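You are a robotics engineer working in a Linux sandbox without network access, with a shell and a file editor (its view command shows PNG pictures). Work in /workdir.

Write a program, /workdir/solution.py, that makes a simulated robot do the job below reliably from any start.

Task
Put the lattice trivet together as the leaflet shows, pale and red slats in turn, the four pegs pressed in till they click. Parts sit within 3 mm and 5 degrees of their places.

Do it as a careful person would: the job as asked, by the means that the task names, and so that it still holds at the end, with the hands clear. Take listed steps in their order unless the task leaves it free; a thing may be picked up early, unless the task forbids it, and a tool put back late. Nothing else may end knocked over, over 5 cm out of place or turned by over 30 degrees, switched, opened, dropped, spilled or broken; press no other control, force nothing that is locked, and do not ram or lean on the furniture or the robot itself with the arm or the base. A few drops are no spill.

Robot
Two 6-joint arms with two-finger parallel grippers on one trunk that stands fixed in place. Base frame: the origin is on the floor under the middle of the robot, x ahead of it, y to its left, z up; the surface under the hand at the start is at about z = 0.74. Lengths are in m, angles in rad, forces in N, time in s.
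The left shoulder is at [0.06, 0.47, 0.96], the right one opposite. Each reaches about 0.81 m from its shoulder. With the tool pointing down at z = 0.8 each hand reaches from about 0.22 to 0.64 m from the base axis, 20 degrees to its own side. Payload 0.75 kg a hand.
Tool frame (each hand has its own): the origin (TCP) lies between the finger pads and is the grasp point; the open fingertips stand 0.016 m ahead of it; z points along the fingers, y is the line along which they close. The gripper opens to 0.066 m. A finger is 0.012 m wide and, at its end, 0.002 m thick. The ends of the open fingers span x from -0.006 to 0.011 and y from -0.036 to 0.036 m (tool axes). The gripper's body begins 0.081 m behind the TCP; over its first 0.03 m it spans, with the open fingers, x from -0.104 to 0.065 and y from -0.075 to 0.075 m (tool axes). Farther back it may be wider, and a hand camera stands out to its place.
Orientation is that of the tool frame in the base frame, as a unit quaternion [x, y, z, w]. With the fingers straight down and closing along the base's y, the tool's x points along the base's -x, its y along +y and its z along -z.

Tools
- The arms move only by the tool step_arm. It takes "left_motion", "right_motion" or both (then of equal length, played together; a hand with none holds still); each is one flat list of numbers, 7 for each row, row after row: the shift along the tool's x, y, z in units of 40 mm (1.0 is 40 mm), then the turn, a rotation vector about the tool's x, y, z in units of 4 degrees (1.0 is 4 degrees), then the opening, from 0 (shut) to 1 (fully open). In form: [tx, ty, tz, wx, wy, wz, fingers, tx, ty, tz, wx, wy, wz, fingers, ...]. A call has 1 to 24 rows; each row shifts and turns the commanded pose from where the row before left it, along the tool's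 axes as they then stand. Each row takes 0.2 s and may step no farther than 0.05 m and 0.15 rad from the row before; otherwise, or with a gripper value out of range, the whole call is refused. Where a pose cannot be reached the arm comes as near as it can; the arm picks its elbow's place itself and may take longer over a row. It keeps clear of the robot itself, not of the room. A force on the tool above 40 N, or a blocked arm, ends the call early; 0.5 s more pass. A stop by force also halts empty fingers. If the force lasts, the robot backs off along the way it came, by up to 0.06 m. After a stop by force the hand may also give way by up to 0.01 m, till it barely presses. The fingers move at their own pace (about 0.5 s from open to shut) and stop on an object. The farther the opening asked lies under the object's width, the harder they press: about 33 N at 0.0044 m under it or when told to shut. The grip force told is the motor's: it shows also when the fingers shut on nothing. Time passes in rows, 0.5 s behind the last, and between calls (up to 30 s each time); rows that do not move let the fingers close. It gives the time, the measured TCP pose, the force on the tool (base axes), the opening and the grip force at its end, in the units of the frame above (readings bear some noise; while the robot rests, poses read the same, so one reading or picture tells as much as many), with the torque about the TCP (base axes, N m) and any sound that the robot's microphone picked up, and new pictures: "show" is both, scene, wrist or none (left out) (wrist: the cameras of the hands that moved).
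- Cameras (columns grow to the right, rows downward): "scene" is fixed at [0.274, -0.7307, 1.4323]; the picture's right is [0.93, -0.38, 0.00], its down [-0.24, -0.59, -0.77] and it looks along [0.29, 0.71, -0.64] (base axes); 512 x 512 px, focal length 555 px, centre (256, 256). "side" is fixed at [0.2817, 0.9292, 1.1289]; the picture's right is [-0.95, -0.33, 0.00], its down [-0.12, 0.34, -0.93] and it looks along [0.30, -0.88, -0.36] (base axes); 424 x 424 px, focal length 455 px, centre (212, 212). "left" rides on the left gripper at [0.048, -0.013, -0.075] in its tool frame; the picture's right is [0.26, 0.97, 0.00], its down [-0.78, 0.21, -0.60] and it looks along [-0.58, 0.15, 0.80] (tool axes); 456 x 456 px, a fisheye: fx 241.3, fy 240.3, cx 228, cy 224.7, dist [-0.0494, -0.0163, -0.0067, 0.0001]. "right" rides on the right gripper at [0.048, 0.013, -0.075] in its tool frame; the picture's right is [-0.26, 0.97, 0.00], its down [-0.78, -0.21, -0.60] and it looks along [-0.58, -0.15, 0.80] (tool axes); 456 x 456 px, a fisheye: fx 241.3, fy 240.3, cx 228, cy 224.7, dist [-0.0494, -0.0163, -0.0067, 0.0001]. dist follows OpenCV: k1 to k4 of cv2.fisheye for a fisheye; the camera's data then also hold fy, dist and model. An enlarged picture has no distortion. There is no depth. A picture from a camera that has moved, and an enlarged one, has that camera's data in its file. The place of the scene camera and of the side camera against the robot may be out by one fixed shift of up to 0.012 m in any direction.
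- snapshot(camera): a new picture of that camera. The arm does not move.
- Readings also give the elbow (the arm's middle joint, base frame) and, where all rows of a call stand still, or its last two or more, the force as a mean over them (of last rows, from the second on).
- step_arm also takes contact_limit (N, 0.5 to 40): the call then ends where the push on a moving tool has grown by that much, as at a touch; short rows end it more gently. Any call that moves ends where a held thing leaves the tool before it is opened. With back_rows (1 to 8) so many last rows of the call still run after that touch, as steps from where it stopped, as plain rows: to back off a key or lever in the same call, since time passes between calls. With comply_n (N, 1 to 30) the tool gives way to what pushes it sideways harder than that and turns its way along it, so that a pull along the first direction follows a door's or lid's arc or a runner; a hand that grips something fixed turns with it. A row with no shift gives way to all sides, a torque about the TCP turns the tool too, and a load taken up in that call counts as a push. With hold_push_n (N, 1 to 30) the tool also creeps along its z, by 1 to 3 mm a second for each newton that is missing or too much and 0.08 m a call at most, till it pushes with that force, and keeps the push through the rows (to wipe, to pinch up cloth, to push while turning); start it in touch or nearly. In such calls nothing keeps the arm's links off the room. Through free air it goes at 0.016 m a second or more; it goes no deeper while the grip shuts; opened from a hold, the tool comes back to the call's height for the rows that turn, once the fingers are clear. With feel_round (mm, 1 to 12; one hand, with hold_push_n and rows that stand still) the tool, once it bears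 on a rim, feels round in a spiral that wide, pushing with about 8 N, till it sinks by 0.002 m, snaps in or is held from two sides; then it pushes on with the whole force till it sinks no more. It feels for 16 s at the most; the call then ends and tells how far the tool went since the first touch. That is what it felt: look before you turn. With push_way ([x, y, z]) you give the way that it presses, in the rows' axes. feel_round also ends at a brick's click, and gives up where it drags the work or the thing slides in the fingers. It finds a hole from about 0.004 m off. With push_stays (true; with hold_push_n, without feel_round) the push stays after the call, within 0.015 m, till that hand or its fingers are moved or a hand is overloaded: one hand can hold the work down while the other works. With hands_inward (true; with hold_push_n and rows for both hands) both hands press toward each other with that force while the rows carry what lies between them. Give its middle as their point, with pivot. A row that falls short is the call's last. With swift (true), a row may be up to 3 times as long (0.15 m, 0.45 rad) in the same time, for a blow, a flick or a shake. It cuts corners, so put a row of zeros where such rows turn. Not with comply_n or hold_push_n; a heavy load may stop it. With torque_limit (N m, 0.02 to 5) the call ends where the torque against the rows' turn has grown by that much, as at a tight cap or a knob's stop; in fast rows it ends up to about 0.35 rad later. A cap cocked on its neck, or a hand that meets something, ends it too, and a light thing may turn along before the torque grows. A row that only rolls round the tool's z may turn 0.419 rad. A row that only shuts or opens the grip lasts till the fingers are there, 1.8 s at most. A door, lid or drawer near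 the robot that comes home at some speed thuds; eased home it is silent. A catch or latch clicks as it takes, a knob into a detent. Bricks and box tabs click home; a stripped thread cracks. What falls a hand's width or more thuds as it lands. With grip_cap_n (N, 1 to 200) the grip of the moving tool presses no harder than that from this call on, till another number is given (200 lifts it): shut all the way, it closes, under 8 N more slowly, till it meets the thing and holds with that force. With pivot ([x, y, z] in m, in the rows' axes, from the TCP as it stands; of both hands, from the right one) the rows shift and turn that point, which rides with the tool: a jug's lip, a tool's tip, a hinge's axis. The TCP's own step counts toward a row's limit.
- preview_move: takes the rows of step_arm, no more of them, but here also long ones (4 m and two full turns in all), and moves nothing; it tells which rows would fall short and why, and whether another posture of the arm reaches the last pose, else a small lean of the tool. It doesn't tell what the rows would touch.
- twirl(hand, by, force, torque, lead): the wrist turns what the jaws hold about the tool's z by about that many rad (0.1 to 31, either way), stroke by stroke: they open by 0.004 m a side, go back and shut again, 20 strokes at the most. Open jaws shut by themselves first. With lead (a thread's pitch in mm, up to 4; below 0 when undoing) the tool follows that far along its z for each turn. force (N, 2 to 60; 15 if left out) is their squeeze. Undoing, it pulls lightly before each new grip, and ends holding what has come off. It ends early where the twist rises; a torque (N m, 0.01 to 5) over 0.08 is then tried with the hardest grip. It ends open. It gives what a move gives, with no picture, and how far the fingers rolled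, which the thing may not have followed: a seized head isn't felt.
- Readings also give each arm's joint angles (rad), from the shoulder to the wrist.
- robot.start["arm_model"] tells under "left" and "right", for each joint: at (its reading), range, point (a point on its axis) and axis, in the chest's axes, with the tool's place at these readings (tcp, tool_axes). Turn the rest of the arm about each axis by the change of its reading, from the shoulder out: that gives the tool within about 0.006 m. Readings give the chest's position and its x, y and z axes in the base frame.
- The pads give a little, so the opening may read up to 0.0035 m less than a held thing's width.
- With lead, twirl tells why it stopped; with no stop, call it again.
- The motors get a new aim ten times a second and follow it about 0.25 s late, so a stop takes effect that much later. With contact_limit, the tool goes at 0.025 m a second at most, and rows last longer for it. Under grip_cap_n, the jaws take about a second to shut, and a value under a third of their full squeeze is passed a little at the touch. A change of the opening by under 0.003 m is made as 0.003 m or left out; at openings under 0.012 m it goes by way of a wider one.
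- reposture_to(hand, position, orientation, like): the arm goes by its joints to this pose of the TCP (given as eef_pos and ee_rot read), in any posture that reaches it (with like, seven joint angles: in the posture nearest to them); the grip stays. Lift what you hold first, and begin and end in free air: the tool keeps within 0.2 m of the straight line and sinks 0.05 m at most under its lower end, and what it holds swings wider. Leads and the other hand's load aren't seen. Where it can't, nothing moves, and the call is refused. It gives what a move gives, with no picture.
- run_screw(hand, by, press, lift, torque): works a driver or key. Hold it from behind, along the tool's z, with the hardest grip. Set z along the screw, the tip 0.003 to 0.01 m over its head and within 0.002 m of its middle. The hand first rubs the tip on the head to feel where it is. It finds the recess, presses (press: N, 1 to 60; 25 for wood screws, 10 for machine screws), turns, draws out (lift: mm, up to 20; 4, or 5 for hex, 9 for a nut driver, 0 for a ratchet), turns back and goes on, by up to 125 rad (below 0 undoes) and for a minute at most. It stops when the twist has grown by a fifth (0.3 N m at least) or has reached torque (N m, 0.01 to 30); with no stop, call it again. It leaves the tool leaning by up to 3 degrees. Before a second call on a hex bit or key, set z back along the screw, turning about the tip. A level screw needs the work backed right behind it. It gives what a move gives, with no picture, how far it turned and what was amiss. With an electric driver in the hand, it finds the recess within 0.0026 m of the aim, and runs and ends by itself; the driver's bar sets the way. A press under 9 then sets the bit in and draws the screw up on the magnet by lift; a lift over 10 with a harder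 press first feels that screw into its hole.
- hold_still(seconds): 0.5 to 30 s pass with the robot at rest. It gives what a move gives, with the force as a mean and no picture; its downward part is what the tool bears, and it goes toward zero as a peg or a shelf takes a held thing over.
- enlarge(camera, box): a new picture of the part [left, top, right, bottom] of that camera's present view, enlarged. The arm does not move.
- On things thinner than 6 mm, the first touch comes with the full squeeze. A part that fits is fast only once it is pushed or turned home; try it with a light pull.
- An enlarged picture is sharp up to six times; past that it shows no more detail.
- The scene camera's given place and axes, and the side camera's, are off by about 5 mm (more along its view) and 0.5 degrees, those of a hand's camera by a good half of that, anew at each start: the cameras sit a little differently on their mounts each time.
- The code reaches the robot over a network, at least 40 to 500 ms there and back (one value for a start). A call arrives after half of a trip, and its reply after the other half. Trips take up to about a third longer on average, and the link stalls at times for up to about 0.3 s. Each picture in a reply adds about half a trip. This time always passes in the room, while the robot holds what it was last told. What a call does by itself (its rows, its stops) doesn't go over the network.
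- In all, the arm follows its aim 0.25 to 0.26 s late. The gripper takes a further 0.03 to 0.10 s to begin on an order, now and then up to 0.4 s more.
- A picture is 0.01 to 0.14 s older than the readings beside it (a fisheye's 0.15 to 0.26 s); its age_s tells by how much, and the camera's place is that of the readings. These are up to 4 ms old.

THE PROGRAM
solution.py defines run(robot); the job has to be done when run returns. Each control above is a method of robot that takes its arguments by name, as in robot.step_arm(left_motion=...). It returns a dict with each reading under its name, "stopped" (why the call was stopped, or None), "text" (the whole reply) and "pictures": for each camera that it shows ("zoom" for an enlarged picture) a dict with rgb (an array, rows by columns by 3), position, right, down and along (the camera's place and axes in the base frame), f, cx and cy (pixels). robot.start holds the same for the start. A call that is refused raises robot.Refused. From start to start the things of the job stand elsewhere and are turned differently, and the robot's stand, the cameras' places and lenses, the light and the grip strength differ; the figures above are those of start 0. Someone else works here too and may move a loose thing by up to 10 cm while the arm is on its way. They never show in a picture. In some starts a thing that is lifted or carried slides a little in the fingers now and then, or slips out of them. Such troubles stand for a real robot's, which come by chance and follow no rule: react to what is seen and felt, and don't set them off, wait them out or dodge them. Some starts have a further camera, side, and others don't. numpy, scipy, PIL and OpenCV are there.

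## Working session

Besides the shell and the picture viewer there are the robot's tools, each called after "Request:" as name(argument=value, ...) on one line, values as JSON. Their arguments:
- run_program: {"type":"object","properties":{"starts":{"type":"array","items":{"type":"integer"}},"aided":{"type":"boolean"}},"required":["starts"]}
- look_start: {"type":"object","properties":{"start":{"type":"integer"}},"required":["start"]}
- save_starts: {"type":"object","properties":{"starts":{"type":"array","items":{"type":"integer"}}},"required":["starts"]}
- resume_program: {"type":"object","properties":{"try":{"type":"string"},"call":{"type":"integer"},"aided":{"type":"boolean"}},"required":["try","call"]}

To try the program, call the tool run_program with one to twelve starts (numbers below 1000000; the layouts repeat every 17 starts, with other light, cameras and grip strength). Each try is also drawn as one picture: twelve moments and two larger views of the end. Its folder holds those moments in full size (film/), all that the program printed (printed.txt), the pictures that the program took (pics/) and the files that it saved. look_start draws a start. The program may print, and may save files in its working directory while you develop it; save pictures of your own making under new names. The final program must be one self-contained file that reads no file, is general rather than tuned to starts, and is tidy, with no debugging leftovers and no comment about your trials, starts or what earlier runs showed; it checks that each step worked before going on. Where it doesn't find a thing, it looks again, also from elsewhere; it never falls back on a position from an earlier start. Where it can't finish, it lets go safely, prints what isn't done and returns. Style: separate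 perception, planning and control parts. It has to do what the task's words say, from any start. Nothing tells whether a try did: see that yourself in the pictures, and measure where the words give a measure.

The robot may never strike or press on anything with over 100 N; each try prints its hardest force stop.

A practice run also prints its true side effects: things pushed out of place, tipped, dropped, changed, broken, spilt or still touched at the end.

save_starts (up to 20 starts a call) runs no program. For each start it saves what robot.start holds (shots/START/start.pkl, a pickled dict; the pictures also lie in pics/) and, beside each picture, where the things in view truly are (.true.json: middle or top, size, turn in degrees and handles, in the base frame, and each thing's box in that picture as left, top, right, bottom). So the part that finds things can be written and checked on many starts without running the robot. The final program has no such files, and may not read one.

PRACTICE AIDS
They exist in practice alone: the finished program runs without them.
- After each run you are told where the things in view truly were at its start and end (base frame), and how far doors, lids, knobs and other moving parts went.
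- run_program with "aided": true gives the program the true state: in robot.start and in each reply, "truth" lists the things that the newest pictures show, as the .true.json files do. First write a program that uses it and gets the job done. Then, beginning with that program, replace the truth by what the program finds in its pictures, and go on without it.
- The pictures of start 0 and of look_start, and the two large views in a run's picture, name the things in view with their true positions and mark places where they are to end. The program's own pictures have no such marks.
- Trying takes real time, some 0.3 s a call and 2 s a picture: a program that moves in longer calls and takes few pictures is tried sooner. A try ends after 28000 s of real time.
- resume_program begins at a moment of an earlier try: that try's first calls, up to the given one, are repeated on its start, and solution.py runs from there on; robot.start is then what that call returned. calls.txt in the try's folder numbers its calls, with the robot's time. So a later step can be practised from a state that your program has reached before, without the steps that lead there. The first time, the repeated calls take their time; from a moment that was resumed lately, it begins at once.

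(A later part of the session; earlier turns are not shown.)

```bash
cd /workdir; sed -n 1,300p src/p4_plan.py
```

```text
# =============================================================================
# Planning: clearance, routes and views
# =============================================================================

EASY_STRETCH, FULL_STRETCH = 0.555, 0.594
DOWN = spin(Y, np.pi)


@functools.lru_cache(None)
def hand_at(millimetres):
    return Hand(millimetres * MM)


def hand_for(gap):
    return hand_at(round(gap / MM))


def clearance(points, things, margins=0.0, enough=0.02, floor=TABLE):
    """How far each set of points stays from the table and the things, up to enough."""
    flat = points.reshape(-1, 3)
    gaps = flat[:, 2] - floor
    extents = [thing.extent + np.array([[-1], [1]]) * (enough + np.max(margins)) for thing in things]
    low = np.flatnonzero(flat[:, 2] < max((extent[1, 2] for extent in extents), default=0))
    x, y, z = np.ascontiguousarray(flat[low].T)
    for thing, ((x0, y0, _), (x1, y1, z1)) in zip(things, extents):
        near = low[(z < z1) & (x > x0) & (x < x1) & (y > y0) & (y < y1)]
        local = apply(inverse(thing.pose), flat[near])
        for box in thing.shape.boxes if len(near) else ():
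            gaps[near] = np.minimum(gaps[near], box_distance(local, box))
    return np.minimum((gaps.reshape(points.shape[:-1]) - margins).min(-1), enough)


def hand_clearance(tools, gap, things, **options):
    hand = hand_for(gap)
    return clearance(apply(tools, hand.points), things, hand.margins, **options)


def strain(arm, tools):
    """How hard it is for the arm to take up tool poses; infinite where it can't."""
    costs = np.full(tools.shape[:-2], np.inf)
    able = arm.kinematics.reaches(tools, FULL_STRETCH)
    joints = arm.kinematics.joints(tools[able])
    room = np.minimum(joints - JOINT_LOW, JOINT_HIGH - joints).min(-1)
    stretch = (arm.kinematics.stretch(tools[able]) - EASY_STRETCH) / (FULL_STRETCH - EASY_STRETCH)
    costs[able] = 2 * np.maximum(stretch, 0) ** 2 + 4 * np.maximum(0.25 - room, 0) + 0.1 * np.abs(joints[:, 3])
    return costs


def plan_route(arm, goal, things):
    """Joint postures that lead to a goal with the hand and its load clear of the things."""
    start, best = arm.joints, (-np.inf, None)
    for lift in (0, 0.1, 0.2, 0.35, 0.5):
        raised = np.array([0, -lift, 0, 0, 0, 0])
        path = np.array([start, start + raised, goal + raised, goal])
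        tools = arm.kinematics.tool(np.vstack([np.linspace(a, b, n) for a, b, n in zip(path, path[1:], (5, 40, 5))]))
        room = hand_clearance(tools, arm.gap, things)
        if arm.load:
            room = np.minimum(room, clearance(apply(tools @ arm.load.pose, arm.load.shape.points), things))
        spare = (room - min(0.018, room[0] - MM, room[-1] - MM)).min()
        best = max(best, (spare, path[1:] if lift else path[-1:]), key=lambda option: option[0])
        if spare >= 0:
            break
    if best[0] < -0.01:
        raise Trouble("no free way for the arm")
    return best[1]


def plan_view(arm, points, things, distance, side=Z, screens=()):
    """Joints from which the hand camera sees the points past the screens, as nearly as it can from one side."""
    centre = points.mean(0)
    yaw, lean, heading, aim = combinations(np.arange(18) * 20, (0, 15, 30, 45), np.arange(8) * 45, (5, 20, 35))
    turns = spin(Z, heading * DEG) @ spin(Y, lean * DEG) @ spin(Z, yaw * DEG) @ DOWN
    tools = shift(centre) @ turns @ shift(-arm.mount[:3, 3] - distance * turn(np.outer(-aim * DEG, Y)) @ Z)
    costs = strain(arm, tools)
    tools, costs = tools[costs < 2], costs[costs < 2]
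    cameras, joints = tools @ arm.mount, arm.kinematics.joints(tools)
    free = arm.lens.open_pixels(arm.mount, FULL_OPENING, 6).astype(np.uint8)
    if len(tools):
        hidden = 1 - sample(free, arm.lens.project(apply(inverse(cameras), points)), cv2.INTER_NEAREST).mean(1)
        askew = np.arccos(np.clip(unit(cameras[:, :3, 3] - centre) @ side, -1, 1))
        for screen in screens:
            back, grown = inverse(screen.pose), screen.shape.boxes + np.array([[-0.004], [0.004]])
            hidden += first_hit(apply(back, centre[None])[0], apply(back, cameras[:, :3, 3]), grown) < 1
        costs = 0.3 * costs + 4 * hidden + askew + 0.03 * np.abs(joints - arm.joints).sum(1)
    for batch in np.array_split(np.argsort(costs), 10):
        clear = batch[hand_clearance(tools[batch], FULL_OPENING, things) >= 0.02]
        if len(clear):
            return joints[clear[0]]
    return None


def view_side(bearing, slant):
    """The direction from what is looked at to the camera."""
    return turn(bearing * Z) @ turn(slant * Y) @ Z


def rest_posture(arm):
    sign = arm.kinematics.sign
    return arm.kinematics.joints(flat_pose(0.34, -sign * 0.54, 1.0, -sign * 0.25) @ DOWN)


# =============================================================================
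# Planning: grasps
# =============================================================================

LENGTHWISE_COST, LENGTHWISE_WIDTH = 3.0, 0.029


class Grasps:
    """Tool poses in a shape's frame, the widths between the pads, and how poor each grasp is."""

    def __init__(self, families):
        self.poses = np.vstack([family[0] for family in families])
        self.widths, self.costs = [np.hstack([np.broadcast_to(family[i], len(family[0])) for family in families])
                                   for i in (1, 2)]


def pinch(lean, behind):
    """The tool pointing down at a lean, with the origin this far behind its fingertips."""
    return spin(Y, lean) @ DOWN @ shift(np.multiply.outer(behind, Z) - FINGERTIP)


def pinch_top(offset, top, depth, lean):
    """The tool leaning along x, with its lowest corner this deep under the top."""
    height = top - depth + 0.006 * np.cos(lean) + FINGERTIP_HALF_WIDTH * np.abs(np.sin(lean))
    return flat_pose(offset, 0, height, 0) @ pinch(lean, 0.006)


def peg_grasps():
    """Across the head or the shaft; or from end to end where it lies."""
    lean, behind, on_shaft = combinations(np.arange(-180, 180, 6) * DEG, np.array([3, 5, 7]) * MM, (0, 1))
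    poses = flat_pose(0, 0, -0.020 * on_shaft, 0) @ pinch(lean, behind)
    sound = (on_shaft == 0) | (np.abs(lean) > 55 * DEG)
    across = poses[sound], np.where(on_shaft, 0.008, 0.018)[sound], (150 * (0.007 - behind) + 0.3 * on_shaft)[sound]
    way, lean = combinations((-1, 1), np.arange(-54, 55, 12) * DEG)
    poses = shift(-0.013 * Z) @ spin(Y, -PEG_LYING) @ spin(Z, way * np.pi / 2) @ pinch(lean, 0 * lean)
    return [across, (poses, PEG.size[2], LENGTHWISE_COST)]


def bar_grasps(shape):
    """Across a bar from any of its faces."""
    face, lean, offset = combinations(np.arange(2 if shape is END_BAR else 4), np.arange(-48, 49, 6) * DEG, shape.teeth)
    height, width = shape.size[2 - face % 2], shape.size[1 + face % 2]
    poses = spin(X, face * np.pi / 2) @ pinch_top(offset, height / 2, np.minimum(height - 0.0025, 0.013), lean)
    return [(poses, width, 1.2 * lean ** 2 + 5 * (offset / shape.size[0]) ** 2)]


def tooth_grasps(shape):
    """With the fingertips in two notches of a bar that lies on its side."""
    tooth, lean, flip = combinations(shape.teeth[1:-1], np.arange(0, 43, 6) * DEG, (0, np.pi))
    poses = pinch_top(0, 0.006, 0.009, lean) @ shift(FINGERTIP) @ spin(Z, flip) @ shift(-FINGERTIP)
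    fingers = apply(poses, finger_corners(0, np.linspace(0.016, 0, 9)).reshape(-1, 3))
    inmost = np.where(fingers[..., 2] < 0.007, fingers[..., 0], np.inf).min(1)
    lying = pose(np.c_[shape.way * Z, shape.way * X, Y], np.outer(tooth, X))
    poses = lying @ shift(np.outer(shape.notch_floor + MM - inmost, X)) @ poses
    return [(poses, shape.tooth_width, LENGTHWISE_COST + 1.2 * lean ** 2 + 5 * np.abs(tooth))]


@functools.lru_cache(None)
def grasps_of(shape):
    if shape is PEG:
        return Grasps(peg_grasps())
    return Grasps(bar_grasps(shape) + ([] if shape is END_BAR else tooth_grasps(shape)))


def grasp_costs(arm, tools, widths, things, play, tight_cost=np.inf):
    """The cost of tool poses at which the fingers stand this far open on each side; tight ones may brush things."""
    costs = np.where(tools[..., 2, 2] < -0.45, strain(arm, tools), np.inf)
    for width in np.unique(widths):
        able = np.isfinite(costs) & (widths == width)
        room = hand_clearance(tools[able], width + 2 * play, things, enough=0.005)
        costs[able] += np.select([room > 0.001, room > -0.001], [100 * (0.005 - room), tight_cost - 500 * room], np.inf)
    return costs


# =============================================================================
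# Planning: from where a part lies to its place
# =============================================================================

PICK_PLAY, RELEASE_PLAY, HANDOVER_PLAY = 0.003, 0.002, 0.006
HANDOVER_COST, TIGHT_COST, SET_DOWN_COST, SLIDE_COST = 2.5, 6.0, 9.0, 12.0
MEETING_SPOT = np.array([0.36, 0, 0.89])


def release_place(scene, step):
    """Where the hand lets go of a step's part: pegs are pressed the last of their way."""
    shape, place = STEPS[step]
    return scene.frame.pose @ shift(0.009 * Z * (shape is PEG)) @ place


def fitting_options(arm, scene, steps, poses, widths):
    """For each step and way round: the part's pose, and the cost of each grasp there."""
    places = np.array([release_place(scene, step) @ STEPS[step][0].symmetries for step in steps])
    costs = grasp_costs(arm, places[:, :, None] @ poses, widths, scene.things(), RELEASE_PLAY)
    return places, costs + hides_tip(arm, poses) * (STEPS[steps[0]][0] is PEG)


def fitting_costs(arms, scene, steps):
    """For each arm, the cost of fitting the part of one of these steps with each grasp."""
    grasps = grasps_of(STEPS[steps[0]][0])
    return {arm: fitting_options(arm, scene, steps, grasps.poses, grasps.widths)[1].min((0, 1)) for arm in arms}


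def plan_fitting(arm, scene, steps):
    """The cost, the step and the pose for the part in the hand."""
    places, costs = fitting_options(arm, scene, steps, inverse(arm.load.pose)[None], arm.gap)
    best = np.unravel_index(np.argmin(costs), costs.shape)[:2]
    return costs.min(), steps[best[0]], places[best]


class Entry:
    """How a held runner or slat is worked down into a place. Lengths are in mm: along it, across it and up.

    A runner goes in with its near end first, is drawn back against that slot's end, and then lowers its far end.
    """

    RUNNER_PITCH, NEAR_END_IN = 2.2 * DEG, 17.5
    ZIGZAG = np.array([(1, 1), (-1, -1), (1, -1), (-1, 1), (0, 0)])
    ROUND = np.array([(0, 1), (0, -1), (1, 0), (0.7, 0.7), (-0.7, 0.7), (-1, 0), (-0.7, -0.7), (0.7, -0.7), (0, 0)])

    def __init__(self, arm, place, upright):
        self.runner = arm.load.shape is RUNNER
        self.basis = upright @ spin(Z, np.pi * ((inverse(upright) @ shift(arm.kinematics.shoulder))[0, 3] > 0))
        self.grasp = inverse(self.basis) @ place @ inverse(arm.load.pose)
        self.top = 29 if self.runner else 20

    def height(self, tool):
        return (inverse(self.basis) @ tool @ inverse(self.grasp))[2, 3] / MM

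    def tools(self, offsets, heights):
        along, across = np.transpose(offsets) * MM
        heights = np.broadcast_to(heights, along.shape)
        places = flat_pose(along, across, heights * MM, 0)
        if self.runner and heights[0] > self.NEAR_END_IN:
            places = shift(2.5 * MM * X) @ places
        elif self.runner:
            places = flat_pose(along / 2 - 3 * MM, across / 2, heights * MM, across / RUNNER.size[0])
        return self.basis @ places @ spin(Y, -self.RUNNER_PITCH * self.runner * np.clip(heights / 10, 0, 1)) @ self.grasp

    def above(self, rise):
        return self.tools([(0, 0)], self.top + rise)[0]

    def descent(self, height):
        """Tool poses that go on down from a height."""
        floor = 14 if self.runner and height > self.NEAR_END_IN else -2
        return self.tools(np.vstack([(0, 0), self.ZIGZAG]), np.linspace(height, max(height - 7, floor), 6))

    def shake(self, height, sway):
        """Tool poses that move the part about where it hangs."""
        return self.tools(sway * self.ROUND, height)


def plan_probes(scene, step):
    """Where to feel for a peg's hole around its place; a bar with one peg in it only swings about that."""
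    if scene.peg_in(BAR_OF[step]):
        return np.outer([0, 2.8, -2.8, 1.4, -1.4, 5, -5], scene.frame.pose[:3, 0]) * MM
    return np.vstack([0 * X, turn(np.outer([0, 2, 4, 1, 3, 5], 60 * DEG * Z)) @ X * 2.8 * MM])


def hides_tip(arm, grasps):
    """Whether a peg's head hides its tip from the camera of the hand that holds it."""
    eyes = (grasps @ arm.mount)[..., :3, 3]
    return norm(eyes[..., :2]) < 0.52 * eyes[..., 2]


def plan_lookouts(helper, arm, spot, things):
    """Postures in which a helper sees the peg that an arm holds over a spot; two if that arm can't see its tip."""
    home, across = unit((helper.kinematics.shoulder - spot) * [1, 1, 0]), unit(arm.tool[:3, 1] * [1, 1, 0])
    blind = hides_tip(arm, inverse(arm.load.pose))
    postures = []
    for side in turn(np.outer([-0.7, 0.7], Z)) @ home if blind else [across * np.sign(across @ home)]:
        views = (plan_view(helper, square(spot, 0.05), things + arm.bulk, distance, unit(side + 0.6 * Z), arm.bulk[:2])
                 for distance in (0.26, 0.36, 0.46))
        postures += itertools.islice((joints for joints in views if joints is not None), 1)
    return postures


def plan_upright(tool, peg, tips):
    """Tool poses that stand a peg, now at a pose in the tool at another, upright with its tip at these spots."""
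    tilt = np.cross(peg[:3, 2], Z)
    return shift(tips) @ pose(turn(tilt * (norm(tilt) > 1.5 * DEG))) @ shift(-tip_of(peg)) @ tool


def plan_touch(arms, spots, things):
    """The arm, and its poses in which the shut fingertips lie on these spots in turn; or None."""
    heading, lean, roll = combinations(np.arange(24) * 15 * DEG, np.arange(0, 56, 5) * DEG, np.arange(12) * 30 * DEG)
    touches = spin(Z, heading) @ spin(Y, lean) @ DOWN @ spin(Z, roll) @ shift(-FINGERTIP)
    tips = apply(touches, finger_corners(0, FINGERTIP[2:]).reshape(-1, 3))
    tools = shift(spots[:, None] - np.outer(tips[..., 2].min(1), Z)) @ touches
    options = []
    for arm in arms:
        costs = strain(arm, tools).max(0) + 2 * lean ** 2 + 0.02 * np.abs(arm.kinematics.joints(tools[0]) - arm.joints).sum(1)
        best = np.argsort(costs)[:600]
        clear = np.minimum(*[hand_clearance(shift(rise * Z) @ tools[:, best], gap, things).min(0)
                             for rise, gap in ((0, 0), (0.04, FULL_OPENING))]) > 0.004
        options += [(costs[i], arm, tools[:, i]) for i in best[clear][:1] if np.isfinite(costs[i])]
    return min(options, key=lambda option: option[0])[1:] if options else None


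def plan_press(arms, scene, step):
```

```bash
cd /workdir; sed -n 301,600p src/p4_plan.py
```

```text
    """The arm, and the pose in the frame's frame, in which its shut fingertips lie on a seated peg."""
    top = apply(scene.frame.pose @ STEPS[step][1], np.array([PEG.bounds[1, 2] * Z]))
    touch = plan_touch(arms, top, [thing for thing in scene.things() if norm(thing.position - top[0]) > 0.02])
    if not touch:
        raise Trouble("no way to press the peg")
    return touch[0], inverse(scene.frame.pose) @ touch[1][0]


def meeting_tools(arm):
    """Poses in which an arm can hold a part out to the other one."""
    heading, lean, roll = combinations(np.arange(-60, 61, 20), np.arange(15, 91, 15), np.arange(18) * 20)
    turns = spin(Z, (heading + 90 * arm.kinematics.sign) * DEG) @ spin(Y, -lean * DEG) @ DOWN @ spin(Z, roll * DEG)
    tools = np.vstack([shift(MEETING_SPOT + rise * Z) @ turns for rise in (-0.03, 0.04)])
    costs = strain(arm, tools) + 3 * (tools[:, 2, 3] - MEETING_SPOT[2])
    return tools[costs < 0.6], costs[costs < 0.6]


def plan_handover(giver, taker, load, width, scene, onward, twice=True):
    """The cost from here on, the giver's pose, and the taker's grasp and its width."""
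    shape, grasps = load.shape, grasps_of(load.shape)
    takes = (shape.symmetries[::1 + (shape is PEG), None] @ grasps.poses).reshape(-1, 4, 4)
    kinds = np.arange(len(takes)) % len(grasps.poses)
    later = np.minimum(onward[taker], onward[giver].min() + HANDOVER_COST if twice else np.inf)
    costs = (grasps.costs + later)[kinds]
    costs[((load.pose @ takes)[:, 2, 2] > 0.3) | (np.maximum(width, grasps.widths[kinds]) > LENGTHWISE_WIDTH)] = np.inf
    for gap in np.unique(grasps.widths):
        able = np.isfinite(costs) & (grasps.widths[kinds] == gap)
        room = hand_clearance(load.pose @ takes[able], gap + 2 * HANDOVER_PLAY, [Thing(hand_for(width + 0.01), pose())],
                              enough=0.012, floor=-np.inf)
        costs[able] += np.where(room > 0.003, 60 * (0.012 - room), np.inf)
    best = np.argsort(costs)[:min(150, np.isfinite(costs).sum())]
    gives, efforts = meeting_tools(giver)
    things = scene.things()
    clear = np.minimum(hand_clearance(gives, width, things), clearance(apply(gives @ load.pose, shape.points), things))
    gives, efforts = gives[clear > 0.018], efforts[clear > 0.018]
    tools = (gives @ load.pose)[:, None] @ takes[best]
    facing = taker.kinematics.sign * tools[..., 1, 2] > 0.25
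    totals = np.where(facing, costs[best] + efforts[:, None], np.inf)
    totals[facing] += np.maximum(strain(taker, tools[facing]), strain(taker, tools[facing] @ shift(-0.06 * Z)))
    for _ in range(min(8, totals.size)):
        give, take = np.unravel_index(np.argmin(totals), totals.shape)
        cost, kind = totals[give, take], kinds[best[take]]
        if not np.isfinite(cost):
            break
        if hand_clearance(tools[give, take][None], FULL_OPENING, things)[0] < 0.015:
            totals[give, take] = np.inf
            continue
        if later[kind] < onward[taker][kind]:
            held = Thing(shape, inverse(takes[best[take]]))
            cost += plan_handover(taker, giver, held, grasps.widths[kind], scene, onward, False)[0] - later[kind]
        if np.isfinite(cost):
            return cost + HANDOVER_COST, gives[give], takes[best[take]], grasps.widths[kind]
        totals[:, kinds[best] == kind] = np.inf
    return np.inf, None, None, None


class Pick:
    """An arm's grasp of a part. The part squares up to the hold as the fingers shut from their span."""

    def __init__(self, arm, part, kind, approach, span, cost):
        grasps = grasps_of(part.shape)
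        self.arm, self.part, self.kind, self.approach, self.span, self.cost = arm, part, kind, approach, span, cost
        self.load, self.width = Thing(part.shape, inverse(grasps.poses[kind])), grasps.widths[kind]

    @property
    def tool(self):
        return self.part.pose @ self.approach


def picks_of(arm, part, things):
    """The best way to take a part with each of its grasps; askew ones are for parts far away."""
    shape, grasps = part.shape, grasps_of(part.shape)
    sunk = ground(part.points, [thing for thing in things if thing.shape is BOARD]) - part.points[:, 2]
    where = shift(sunk[sunk < 0.005].max(initial=0) * Z) @ part.pose
    slants = [(roll, 0) for roll in ((0,) if shape is PEG else (0, -8, 8, -16, 16, -24, 24))]
    if norm((part.position - arm.kinematics.shoulder)[:2]) > EASY_STRETCH:
        slants += [(0, skew) for skew in (-14, 14, -28, 28, -40, 40)]
    picks = {}
    for roll, skew in np.array(slants) * DEG:
        squared = where @ spin(X, roll) @ shape.symmetries[:, None] @ grasps.poses
        pads = shift((squared @ shift(FINGERTIP - 0.005 * Z))[..., :3, 3])
        swing = pads @ spin(Z, skew) @ inverse(pads)
        tools = swing @ squared
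        spans = np.minimum(grasps.widths / np.cos(skew) + 0.025 * np.abs(np.tan(skew)), FULL_OPENING - 2 * PICK_PLAY)
        costs = grasp_costs(arm, tools, spans, things, PICK_PLAY, TIGHT_COST) + grasps.costs
        costs += 12 * abs(roll) + 4 * abs(skew) + 4 * tools[..., 2, 1] ** 2
        if skew:
            reach = np.abs(grasps.poses[:, :3] @ np.r_[FINGERTIP, 1])[:, 0] + grasps.widths / 2 * np.abs(np.tan(skew))
            costs[:, (grasps.widths > LENGTHWISE_WIDTH) | (reach > shape.size[0] / 2 - 0.007) & (shape is not PEG)] = np.inf
        able = np.isfinite(costs)
        if skew and able.any():
            swept = apply(swing[able] @ where, shape.points)
            costs[able] += 2 * (clearance(swept, [thing for thing in things if thing.shape is not BOARD], floor=0) < 0.002)
        for kind in np.flatnonzero(able.any(0)):
            way = np.argmin(costs[:, kind])
            if kind not in picks or costs[way, kind] < picks[kind].cost:
                picks[kind] = Pick(arm, part, kind, inverse(where) @ tools[way, kind], spans[kind], costs[way, kind])
    return list(picks.values())


def plan_pick(arms, scene, steps, failed):
    """The pick that leads best to one of these steps: directly, by the other hand or by setting down; or None."""
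    shape, onward = STEPS[steps[0]][0], fitting_costs(arms, scene, steps)
    picks = [pick for arm in arms for part in scene.loose if part.shape is shape
             for pick in picks_of(arm, part, scene.things(without=part))]
    if not picks:
        return None
    for pick, tool in itertools.product(picks, failed):
        miss = twist_of(inverse(tool) @ pick.tool)
        pick.cost += 2 * (norm(miss[3:]) < 0.02 and norm(miss[:3]) < 0.3)
    totals = {pick: pick.cost + min(onward[pick.arm][pick.kind], SET_DOWN_COST) for pick in picks}
    tried = set()
    for pick in sorted(picks, key=lambda pick: pick.cost):
        hold = inverse(pick.load.pose)
        family = (pick.arm, pick.width, tuple(np.round(hold[:3, 2] * 1.5)), round(hold[0, 3] / 0.03))
        if pick.cost + HANDOVER_COST + 0.3 < min(totals.values()) and family not in tried and len(tried) < 8:
            tried.add(family)
            taker = arms[pick.arm is arms[0]]
            later = plan_handover(pick.arm, taker, pick.load, pick.width, scene, onward)[0]
            totals[pick] = min(totals[pick], pick.cost + later)
    return min(totals, key=totals.get)


def plan_slide(arms, scene, part):
    """An arm and its poses that press on a part and slide it towards where it can be gripped; or None."""
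    things, (bottom, top) = scene.things(without=part), part.extent[:, 2]
    obstacles = [thing for thing in things if thing.extent[1, 2] > bottom + 0.004]
    slides = np.arange(9)[:, None] * 0.01 * (turn(np.outer(yaw_of(part.pose) + np.arange(24) * 15 * DEG, Z)) @ X)[:, None]
    room = clearance(part.points + slides[..., None, :], obstacles, enough=0.025, floor=0)
    free = np.logical_and.accumulate(room > min(room[0, 0], 0.004) - 5e-4, 1) & (np.arange(9) > 1)
    slides, room = slides[free], room[free]
    away = np.min([norm(part.position + slides - arm.kinematics.shoulder) for arm in arms], 0)
    plans = []
    for slide in slides[np.argsort(10 * np.maximum(away, 0.55) - 80 * room + 4 * norm(slides))[:12]]:
        picks = [pick.cost for arm in arms for pick in picks_of(arm, Thing(part.shape, shift(slide) @ part.pose), things)]
        plans.append((min(picks, default=20) + 0.1 * len(plans), slide))
    for (_, slide), share in itertools.product(sorted(plans, key=lambda plan: plan[0])[:4], (0.15, -0.15, 0.4, -0.4)):
        spot = np.r_[apply(part.pose, np.array([share * part.shape.size[0] * X]))[0, :2], top]
        touch = plan_touch(arms, spot + np.outer(np.linspace(0, 1, 4), slide + 0.004 * unit(slide)), things)
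        if touch:
            return touch
    return None


def plan_set_down(arm, scene):
    """A tool pose that lays the load on a free and level spot in easy reach."""
    shape, sign = arm.load.shape, arm.kinematics.sign
    rests = spin(Y, PEG_LYING) @ shape.symmetries if shape is PEG else spin(X, np.arange(4) * np.pi / 2)
    tool = min(rests @ inverse(arm.load.pose), key=lambda tool: tool[2, 2] + abs(tool[2, 1]))
    if tool[2, 2] > -0.6 or abs(tool[2, 1]) > 0.3:
        tool = DOWN @ shift(-arm.load.position)
    points = apply(tool @ arm.load.pose, shape.points)
    x, y, yaw = combinations(np.arange(0.24, 0.61, 0.02), -sign * np.arange(0, 0.5, 0.02), np.arange(24) * 15 * DEG)
    under = apply(flat_pose(x, y, 0, yaw), box_points([points.min(0) * [1, 1, 0], points.max(0) * [1, 1, 0]], 0.02))
    room = room_at(room_map(scene.table, [thing for thing in scene.things() if thing.shape is not BOARD]), as_complex(under))
    heights = ground(under, scene.fixtures)
    free = (room.min(1) > 0.012) & (np.ptp(heights, axis=1) < MM)
    lowest = min(points[:, 2].min() - 0.0015, hand_clearance(tool[None], arm.gap + 0.008, [], floor=0)[0] - 0.0015)
    tools = flat_pose(x, y, heights[:, 0] - lowest, yaw)[free] @ tool
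    away = as_complex(tools[:, :3, 3] - arm.kinematics.shoulder)
    costs = grasp_costs(arm, tools, arm.gap, scene.things(), 0) + 15 * np.maximum(0.07 - room[free].min(1), 0)
    costs += 3 * np.abs(np.abs(away) - 0.42) + 0.5 * np.abs(np.sin(yaw[free] - np.angle(away)))
    if not np.isfinite(costs).any():
        raise Trouble(f"no room to set the {shape.name} down")
    return tools[np.argmin(costs)]


# =============================================================================
# Planning: dragging the frame into both arms' reach
# =============================================================================
# Places on the table are complex numbers here, headings complex numbers of length one.

STROKE_STEP, STROKE_COST = 0.012, 0.6
FRICTION_RADIUS = 0.13
WALL_GRIPS = np.array([complex(x, y) for x in np.linspace(-0.1, 0.1, 7) for y in (-0.080, 0.080)])


def as_complex(points):
    return points[..., 0] + 1j * points[..., 1]


def lean_strain(arm, spots, axes, leans):
    """A quick guess of the cost to work at spots with the hand leaning along axes."""
    home = as_complex(arm.kinematics.shoulder) - spots
    along = np.abs(home if axes is None else (home * axes.conj()).real)
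    costs = []
    for lean in np.array(leans) * DEG:
        back, drop = HAND * np.sin(lean), HAND * (1 - np.cos(lean))
        stretch = np.sqrt(np.abs(home) ** 2 - 2 * back * along + back ** 2 + drop ** 2)
        over = np.maximum(stretch - EASY_STRETCH, 0) / (FULL_STRETCH - EASY_STRETCH)
        costs.append(2 * over * np.minimum(over, 1) + 1.2 * lean ** 2)
    return np.min(costs, 0)


def awkwardness(arms, spots, headings, steps):
    """How hard these steps are with the frame at these spots and headings."""
    total = 0
    for shape, place in steps:
        axes, leans = (None, (0, 25, 42)) if shape is PEG else (headings * as_complex(place[:3, 0]), (6, 20, 34))
        places = spots + headings * as_complex(place[:3, 3])
        costs = [lean_strain(arm, places, axes, leans) for arm in arms]
        by_hand = {"runner": (0, 1.5), "end bar": (0, 0), "peg": (0, 0)}.get(shape.name, (1.5, 0))
        total = total + np.minimum(costs[0] + by_hand[0], costs[1] + by_hand[1])
        total = total + 15 * np.maximum(TRUNK.extent[1, 0] + 0.075 - places.real, 0) * (shape is PEG)
    return total


def room_map(table, things):
    """How far each cell of the map lies from the things and the table's edge."""
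    return cv2.distanceTransform(np.uint8(table & ~footprints(things)), cv2.DIST_L2, 5) * MAP_CELL


def room_at(room, spots):
    cells = (spots - complex(*MAP_CORNER)) / MAP_CELL + (0.5 + 0.5j)
    return room[np.clip(cells.real.astype(int), 0, MAP_SHAPE[0] - 1), np.clip(cells.imag.astype(int), 0, MAP_SHAPE[1] - 1)]


def strokes_from(arms, spot, heading, room):
    """Every straight pull at the frame's wall that is free: its grip, its way and its effort."""
    outline = np.unique(as_complex(box_points(FRAME.bounds, 0.02)))
    outline = outline[(np.abs(outline.real) > 0.144) | (np.abs(outline.imag) > 0.084)]
    least = min(0.008, room_at(room, spot + heading * outline).min())
    grips, pulls = combinations(WALL_GRIPS, STROKE_STEP * np.exp(1j * np.arange(24) * 15 * DEG))
    headings = np.full((len(grips), 1), heading)
    for _ in range(16):
        swing = ((headings[:, -1] * grips).conj() * pulls).imag / (FRICTION_RADIUS ** 2 + np.abs(grips) ** 2)
        headings = np.c_[headings, headings[:, -1] * np.exp(1j * swing)]
    hands = (spot + heading * grips)[:, None] + np.outer(pulls, np.arange(17))
    spots = hands - headings * grips[:, None]
    efforts = np.min([np.maximum.accumulate(lean_strain(arm, hands, headings, (0, 15, 30)), 1) for arm in arms], 0)
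    gaps = room_at(room, spots[..., None] + headings[..., None] * outline).min(-1)
    free = np.logical_and.accumulate((gaps >= least) & (efforts < 1.6), 1)
    stroke, length = np.nonzero(free[:, 2:])
    length += 2
    efforts = 0.3 * efforts[stroke, length] + 40 * np.maximum(0.02 - gaps[stroke, length], 0) ** 1.2
    ways = [(grips[i], spots[i, :n + 1], headings[i, :n + 1]) for i, n in zip(stroke, length)]
    return ways, spots[stroke, length], headings[stroke, length], efforts


def plan_drags(arms, place, steps, room):
    """Series of up to three strokes with what they cost, best first; one is to leave the frame be."""
    spot, heading = as_complex(place[:3, 3]), as_complex(place[:3, 0])
    plans = [(awkwardness(arms, np.array([spot]), np.array([heading]), steps)[0], [])]
    beam = [(0, [], spot, heading)]
    for _ in range(3):
        grown = {}
        for spent, strokes, spot, heading in beam:
            ways, spots, headings, efforts = strokes_from(arms, spot, heading, room)
            costs = spent + STROKE_COST + efforts + awkwardness(arms, spots, headings, steps)
            for i in np.argsort(costs)[:400]:
                cell = (np.round(spots[i] / 0.02), round(np.angle(headings[i] ** 2) / (16 * DEG)))
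                if costs[i] < grown.get(cell, [np.inf])[0]:
                    grown[cell] = (costs[i], spent + STROKE_COST + efforts[i], strokes + [ways[i]], spots[i], headings[i])
        best = sorted(grown.values(), key=lambda entry: entry[0])[:24]
        plans += [(entry[0], entry[2]) for entry in best]
        beam = [entry[1:] for entry in best]
    return sorted(plans, key=lambda plan: plan[0])


def stroke_places(stroke):
    _, spots, headings = stroke
    return flat_pose(spots.real, spots.imag, TABLE + FRAME_HEIGHT, np.angle(headings))


def plan_stroke(arms, stroke, scene):
    """The arm and its tool poses for a stroke, or None."""
    places, grip = stroke_places(stroke), stroke[0]
    flips, leans = combinations((0, np.pi), np.arange(-36, 37, 6) * DEG)
    grasps = flat_pose(grip.real, grip.imag, 0, flips) @ pinch_top(0, 0, 0.015, leans)
    tools = places @ grasps[:, None]
    options = []
    for arm in arms:
        costs = grasp_costs(arm, tools, 0.010, scene.things(without=scene.frame, fitted=False), 0.003).max(1)
        costs += grasp_costs(arm, tools[:, 0], 0.010, scene.things(), 0.003) + leans ** 2
        costs[np.ptp(arm.kinematics.joints(tools), axis=1).max(1) > 2.5] = np.inf
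        options.append((costs.min(), arm, tools[np.argmin(costs)]))
    cost, arm, tools = min(options, key=lambda option: option[0])
    return (arm, tools) if np.isfinite(cost) else None
```

```bash
cd /workdir; cat src/p5_arm.py src/p7_job.py
```

```text
# =============================================================================
# Control: one arm
# =============================================================================

FAST, SLOW = 0.04, 0.002
EMPTY_GAP = 0.004


class Link:
    """The robot, and the readings that it gave last."""

    def __init__(self, robot):
        self.robot, self.reply = robot, robot.start

    def call(self, control, **arguments):
        try:
            self.reply = {**self.reply, **getattr(self.robot, control)(**arguments)}
        except self.robot.Refused as refusal:
            raise Trouble(f"{control} was refused: {refusal}") from None
        return self.reply

    def heard(self, sound):
        return any(line.startswith("heard") and sound in line for line in self.reply["text"].splitlines())


class Arm:
    """Moves one arm to true poses, making up for its joints' offsets, sag and friction."""

    FRICTION = np.array([2.4, 5.8, 6.3, 2.2, 2.9, 2.8]) * 1e-3
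    SLACK = np.array([0.5, 1.5, 1.5, 1.5, 2.0, 1.5]) * 1e-3
    COMPLIANCE = np.array([3.2, 3.2, 3.2, 15, 15, 15]) * 1e-3
    ROW_SHIFT, ROW_TURN, MOST_ROWS = 0.04, 4 * DEG, 24

    def __init__(self, link, side):
        self.link, self.side = link, side
        self.nominal = self.kinematics = Kinematics(side)
        self.lens = Lens(link.reply["pictures"][side])
        self.mount = inverse(self.read_tool) @ camera_pose(link.reply["pictures"][side])
        self.command = self.aim = self.joints
        self.ways = np.zeros(6)
        self.reset_trim()
        self.opening = 1.0
        self.load = self.table_colour = None

    def reading(self, name):
        return np.array(self.link.reply[f"{self.side}_{name}"])

    @property
    def read_tool(self):
        return pose(Rotation.from_quat(self.reading("ee_rot")).as_matrix(), self.reading("eef_pos"))

    @property
    def joints(self):
        return self.nominal.joints(self.read_tool)

    @property
    def tool(self):
        return self.kinematics.tool(self.joints)

    @property
    def gap(self):
        return float(self.reading("finger_gap"))

    @property
    def force(self):
        return self.reading("wrist_force")

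    @property
    def held(self):
        """The load in the base frame."""
        return Thing(self.load.shape, self.tool @ self.load.pose)

    @property
    def bulk(self):
        """The hand, the forearm and the load, as things in the other arm's way."""
        forearm = self.kinematics.links(self.joints)[0] @ spin(Y, self.joints[2])
        return [Thing(hand_for(self.gap), self.tool), Thing(FOREARM_BULK, forearm)] + ([self.held] if self.load else [])

    def picture(self, calibrated=True):
        return Picture(self, self.link.call("snapshot", camera=self.side)["pictures"][self.side], calibrated)

    def close_up(self, points):
        """An enlarged picture of these points."""
        pixels = self.lens.project(apply(inverse(self.tool @ self.mount), points))
        size = int(np.clip(np.ptp(pixels, axis=0).max() + 30, 80, self.lens.size))
        corner = np.clip((pixels.min(0) + pixels.max(0) - size) / 2, 0, self.lens.size - size).astype(int)
        reply = self.link.call("enlarge", camera=self.side, box=np.r_[corner, corner + size].tolist())
        return Picture(self, reply["pictures"]["zoom"])

    def check_hold(self):
        if self.load and self.gap < EMPTY_GAP:
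            raise Trouble(f"the {self.load.shape.name} has left the {self.side} hand")

    def reset_trim(self):
        """Forgets what was learnt about each joint's sag and friction, which change with the posture."""
        self.trim, self.trim_doubt = np.zeros((6, 2)), np.tile(np.diag([0.002, 0.0015]) ** 2, (6, 1, 1))

    def lead(self, joints):
        """How far the command has to be ahead of joints that move in their present ways."""
        load = self.kinematics.shoulder_load(joints)
        sag = np.array([0, 0.002 + 0.0032 * load, 0.0055, 0, 0, 0])
        return self.ways * (self.FRICTION + [0, 0.002 * load, 0, 0, 0, 0] + self.trim[:, 1]) - sag + self.trim[:, 0]

    def reposture(self, command):
        """Goes by the joints to a posture in free air; this also makes the command known."""
        goal = self.nominal.tool(command)
        self.link.call("reposture_to", hand=self.side, position=goal[:3, 3].tolist(),
                       orientation=Rotation.from_matrix(goal[:3, :3]).as_quat().tolist(),
                       like=np.insert(command, 2, 0).tolist())
        self.command = command
        self.check_hold()

    def lose_track(self):
        """Takes the command to lie where the arm has come to rest."""
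        self.ways = np.zeros(6)
        self.reset_trim()
        self.command = self.joints + self.lead(self.joints)

    def send(self, commands, still=1, **options):
        """Plays joint commands as rows; tells whether they ran to their end."""
        poses = self.nominal.tool(np.array([self.command] + list(commands) + list(commands[-1:]) * still))
        steps = twist_of(inverse(poses[:-1]) @ poses[1:])
        rows = np.c_[steps[:, 3:] / self.ROW_SHIFT, steps[:, :3] / self.ROW_TURN, np.full(len(steps), self.opening)]
        self.command = commands[-1]
        for batch in np.array_split(rows, -(-len(rows) // self.MOST_ROWS)):
            if self.link.call("step_arm", **{self.side + "_motion": batch.ravel().tolist()}, **options)["stopped"]:
                self.lose_track()
                self.check_hold()
                return False
        self.check_hold()
        return True

    def rows_between(self, start, end, pace):
        """Joint commands from start to end that move the tool by at most pace each."""
        tools = self.nominal.tool(np.linspace(start, end, 9))
        steps = twist_of(inverse(tools[:-1]) @ tools[1:])
        count = 8 * max(norm(steps[:, 3:]).max() / pace, norm(steps[:, :3]).max() / min(0.135, 6 * pace))
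        return list(np.linspace(start, end, int(count) + 2)[1:])

    def levers(self, joints):
        """How fast the tool rises with each joint."""
        return (self.kinematics.tool(joints + MM * np.eye(6)) - self.kinematics.tool(joints))[:, 2, 3] / MM

    def follow(self, path, pace=FAST, push=0, **options):
        """Moves through true joint postures, bearing down with a push."""
        joints, commands = self.joints, [self.command]
        windup = -push * self.COMPLIANCE * self.levers(joints)
        for goal in path:
            moving = np.abs(goal - joints) > np.where((goal - joints) * self.ways > 0, 0, self.SLACK)
            self.ways = np.where(moving, np.sign(goal - joints), self.ways)
            commands += self.rows_between(commands[-1], joints + self.lead(joints) + windup, max(pace, 2 * SLOW))[:-1]
            joints = np.where(moving, goal, joints)
            commands += self.rows_between(commands[-1], joints + self.lead(joints) + windup, pace)
        self.aim = joints
        return self.send(commands[1:], **options)

    def line(self, goal, pace=FAST / 2, **options):
        """Moves the tool straight to a pose."""
        step = twist_of(inverse(self.tool) @ goal)
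        count = int(max(norm(step[3:]) / 0.015, norm(step[:3]) / 0.1)) + 1
        tools = between(self.tool, goal, np.arange(1, count + 1) / count)
        return self.follow(self.kinematics.joints(tools), pace, **options)

    def ease(self, goal):
        """Moves slowly through free air to a pose, and learns from how far each joint misses."""
        if self.line(goal, SLOW):
            effects = np.c_[np.ones(6), self.ways]
            spreads = (self.trim_doubt @ effects[..., None])[..., 0]
            gains = spreads / ((spreads * effects).sum(1, keepdims=True) + 0.0004 ** 2)
            self.trim += gains * np.clip(self.aim - self.joints, -0.02, 0.02)[:, None]
            self.trim_doubt += 0.0005 ** 2 * np.eye(2) - gains[..., None] * spreads[:, None]
            note('   ease', (self.tool - goal)[:3, 3] * 1000, (self.joints - self.aim) * 1000, self.ways.astype(int))

    def settle(self, goal):
        """Eases to a pose till the tool stands plumb with it."""
        for _ in range(4):
            self.ease(goal)
            if norm((self.tool - goal)[:3, 3] * [1, 1, 0.5]) < 0.8 * MM:
                break

    def bear_down(self, tool, force):
        """Presses straight down with a force, keeping the hand plumb over a tool pose."""
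        goal = self.kinematics.joints(shift((self.tool - tool)[2, 3] * Z) @ tool)
        levers = self.levers(goal)
        self.ways = np.where(np.abs(levers) > 0.03, -np.sign(levers), self.ways)
        self.trim[:, 0] += 0.6 * (goal - self.joints)
        command = goal + self.lead(goal) - force * self.COMPLIANCE * levers
        return self.send(self.rows_between(self.command, command, SLOW), still=2)

    def grip(self, gap, **options):
        """Opens or shuts the fingers towards a gap."""
        self.opening = float(np.clip(gap / FULL_OPENING, 0, 1))
        self.send([self.command], **options)


# =============================================================================
# The job
# =============================================================================

SETBACKS = (Trouble, ValueError, LookupError, cv2.error)
MOST_TRIES = 12


class Job:
    """Works through the leaflet, and sorts out what goes wrong on the way.

    The doubt is a part that has to be looked for if the step in hand should fail.
    """

    def __init__(self, robot):
        self.worker = Worker(robot)
        self.scene, self.arms = self.worker.scene, self.worker.arms
        self.pressed, self.failed_picks, self.doubt = set(), [], None

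    def open_steps(self, steps=range(len(STEPS))):
        return [step for step in steps
                if step not in self.scene.fitted or (STEPS[step][0] is PEG and step not in self.pressed)]

    def get_ready(self):
        """Calibrates the arms on the empty frame, and finds what lies on the table."""
        for arm in self.arms:
            arm.reposture(rest_posture(arm))
        self.worker.locate_frame()
        self.worker.calibrate(views=5)
        for _ in range(2):
            if any(map(self.scene.missing, KINDS)):
                self.worker.survey()

    def bring_frame_near(self):
        """Drags the frame to where the arms can do the open steps best."""
        scene, stay = self.scene, self.worker.stay
        for _ in range(5):
            room = room_map(scene.table, [TRUNK] + scene.fixtures + scene.loose)
            plans = plan_drags(self.arms, scene.frame.pose, [STEPS[step] for step in self.open_steps()], room)
            strokes = (plan_stroke(self.arms, strokes[0], scene) if strokes else () for _, strokes in plans)
            stroke = next(stroke for stroke in strokes if stroke is not None)
            note('drags', plans[0][0], len(plans[0][1]), bool(stroke))
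            if not stroke:
                break
            self.worker.drag(*stroke)
        if self.worker.stay > stay and not scene.fitted:
            self.worker.calibrate(views=3)

    def choose_pick(self, steps):
        """The best pick for these steps, of a part that is known well enough."""
        scene, shape = self.scene, STEPS[steps[0]][0]
        if not any(part.shape is shape for part in scene.loose):
            self.worker.survey([shape])
        for _ in range(6):
            parts = [part for part in scene.loose if part.shape is shape]
            if not parts:
                raise Trouble(f"no {shape.name} is in sight")
            pick = plan_pick(self.arms, scene, steps, self.failed_picks)
            part = pick.part if pick else min(parts, key=lambda part: part.inspected)
            if not part.inspected and (shape is PEG or not pick or pick.cost > TIGHT_COST):
                self.worker.search(part.position, 0.045, shape)
            elif (pick and pick.cost < SLIDE_COST) or not self.dislodge(part):
                break
        if not pick or pick.part not in scene.loose:
            raise Trouble(f"the {shape.name} can't be gripped where it lies")
        return pick

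    def dislodge(self, part):
        """Slides a part that is hard to grip where it lies, and finds it again; tells whether there was a way."""
        part.inspected, slide = False, plan_slide(self.arms, self.scene, part)
        if slide:
            arm, tools = slide
            note('SLIDE', part.shape.name, arm.side, part.position * 1000, (tools[-1] - tools[0])[:3, 3] * 1000)
            self.doubt = part
            self.worker.slide(arm, tools)
            part.pose = shift((tools[-1] - tools[0])[:3, 3] / 2) @ part.pose
            self.recover()
        return bool(slide)

    def confirm(self, step):
        """Counts a step's part as fitted only if it is seen to lie in its place."""
        self.doubt = self.scene.placed(step)
        part = self.worker.look_at_seat(step)
        if part:
            self.scene.fitted[step] = part
        elif not self.scene.peg_in(step):
            del self.scene.fitted[step]
            self.pressed.discard(step)
            raise Trouble(f"the {STEPS[step][0].name} does not lie in its place")
        self.scene.fitted[step].inspected, self.doubt = True, None

    def fit_one(self, steps):
        """Takes a part to the place of one of these steps."""
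        worker, pick = self.worker, self.choose_pick(steps)
        arm, self.doubt = pick.arm, pick.part
        note('PICK', pick.part.shape.name, arm.side, pick.part.position * 1000, pick.cost, pick.width, pick.span, np.arccos(-pick.tool[2, 2].clip(-1, 1)) / DEG, pick.load.position * 1000)
        self.failed_picks.append(pick.tool)
        worker.pick(pick)
        for _ in range(3):
            if not np.isfinite(plan_fitting(arm, self.scene, steps)[0]):
                arm = worker.hand_over(arm, steps)
        worker.fit(arm, steps)
        self.failed_picks.pop()
        self.doubt = None

    def press_home(self, step):
        """Presses a standing peg till it clicks; one that won't go down counts as loose again."""
        scene = self.scene
        for _ in range(2):
            clicked, proud = self.worker.press(step)
            if clicked or proud < 0.005:
                self.pressed.add(step)
                scene.fitted[step].inspected = clicked
                return
        self.doubt = Thing(PEG, shift((proud - 0.0015) * Z) @ scene.placed(step).pose)
        del scene.fitted[step]
        scene.loose.append(self.doubt)
        raise Trouble("the peg does not click in")

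    def free_hands(self):
        """Sets down what the hands hold; notes where a part may lie that is no longer known."""
        for arm in self.arms:
            if arm.load and arm.gap < EMPTY_GAP:
                self.doubt, arm.load = arm.held, None
            if arm.load:
                self.doubt = self.worker.set_down(arm)
            if arm.opening < 1:
                self.worker.let_go(arm, arm.gap)

    def recover(self):
        """Gets the hands free, and looks for the part in doubt: close by, then farther around."""
        self.free_hands()
        if self.doubt:
            scene, shape, spot, self.doubt = self.scene, self.doubt.shape, self.doubt.position, None
            pictures = self.worker.search(spot, 0.05, shape)
            near = [board for board in scene.fixtures[:2] if distance_from(board, spot) < 0.08]
            note('boards', [board_match(pictures, board) for board in near])
            if any(board_match(pictures, board) < FAIR_MATCH for board in near):
                self.worker.survey([shape])
            if scene.missing(shape):
                self.worker.search(spot, 0.14, shape)

    def unchecked(self):
        """The fitted steps that have not been looked at since they were done or touched."""
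        return [step for step, part in self.scene.fitted.items() if not part.inspected]

    def advance(self):
        """Does the next thing: presses a standing peg, checks what was done last, or fits another part."""
        standing = [step for step in self.open_steps() if step in self.scene.fitted]
        if standing:
            self.press_home(standing[0])
        elif self.unchecked():
            self.confirm(self.unchecked()[0])
        else:
            self.fit_one(self.next_steps())

    def next_steps(self):
        return next(filter(None, map(self.open_steps, GROUPS)), [])

    def start_over(self):
        """Forgets where the parts for the next steps lie, and looks for them all over the table."""
        for shape in {STEPS[step][0] for step in self.next_steps()}:
            self.scene.loose = [part for part in self.scene.loose if part.shape is not shape]
            self.worker.survey([shape])

    def assemble(self):
        failures, troubled = collections.Counter(), True
        while self.open_steps() or self.unchecked():
            stage = len(self.open_steps())
            try:
                if troubled:
                    self.recover()
                    if failures[stage] % 4 == 3:
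                        self.start_over()
                    self.bring_frame_near()
                troubled = False
                checkpoint(self, self.next_steps())
                self.advance()
            except SETBACKS as trouble:
                note('TROUBLE', trouble, '' if isinstance(trouble, Trouble) else traceback.format_exc())
                troubled, failures[stage] = True, failures[stage] + 1
                if failures[stage] == MOST_TRIES:
                    raise
                print(f"Trying again: {trouble}.")

    def finish(self):
        self.free_hands()
        for arm in self.arms:
            self.worker.rest(arm)


def persist(action, tries=3):
    """Runs an action, again after a setback; tells whether it got through."""
    for _ in range(tries):
        try:
            action()
            return True
        except SETBACKS as trouble:
            note('TROUBLE', trouble, '' if isinstance(trouble, Trouble) else traceback.format_exc())
            print(f"Setback: {trouble}.")
    return False


def run(robot):
    job = Job(robot)
    if persist(job.get_ready):
        persist(job.assemble, tries=1)
    persist(job.finish)
    left = [STEPS[step][0].name for step in job.open_steps() + job.unchecked()]
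    print("Not done: " + ", ".join(left) + "." if left else "The trivet is put together.")
```

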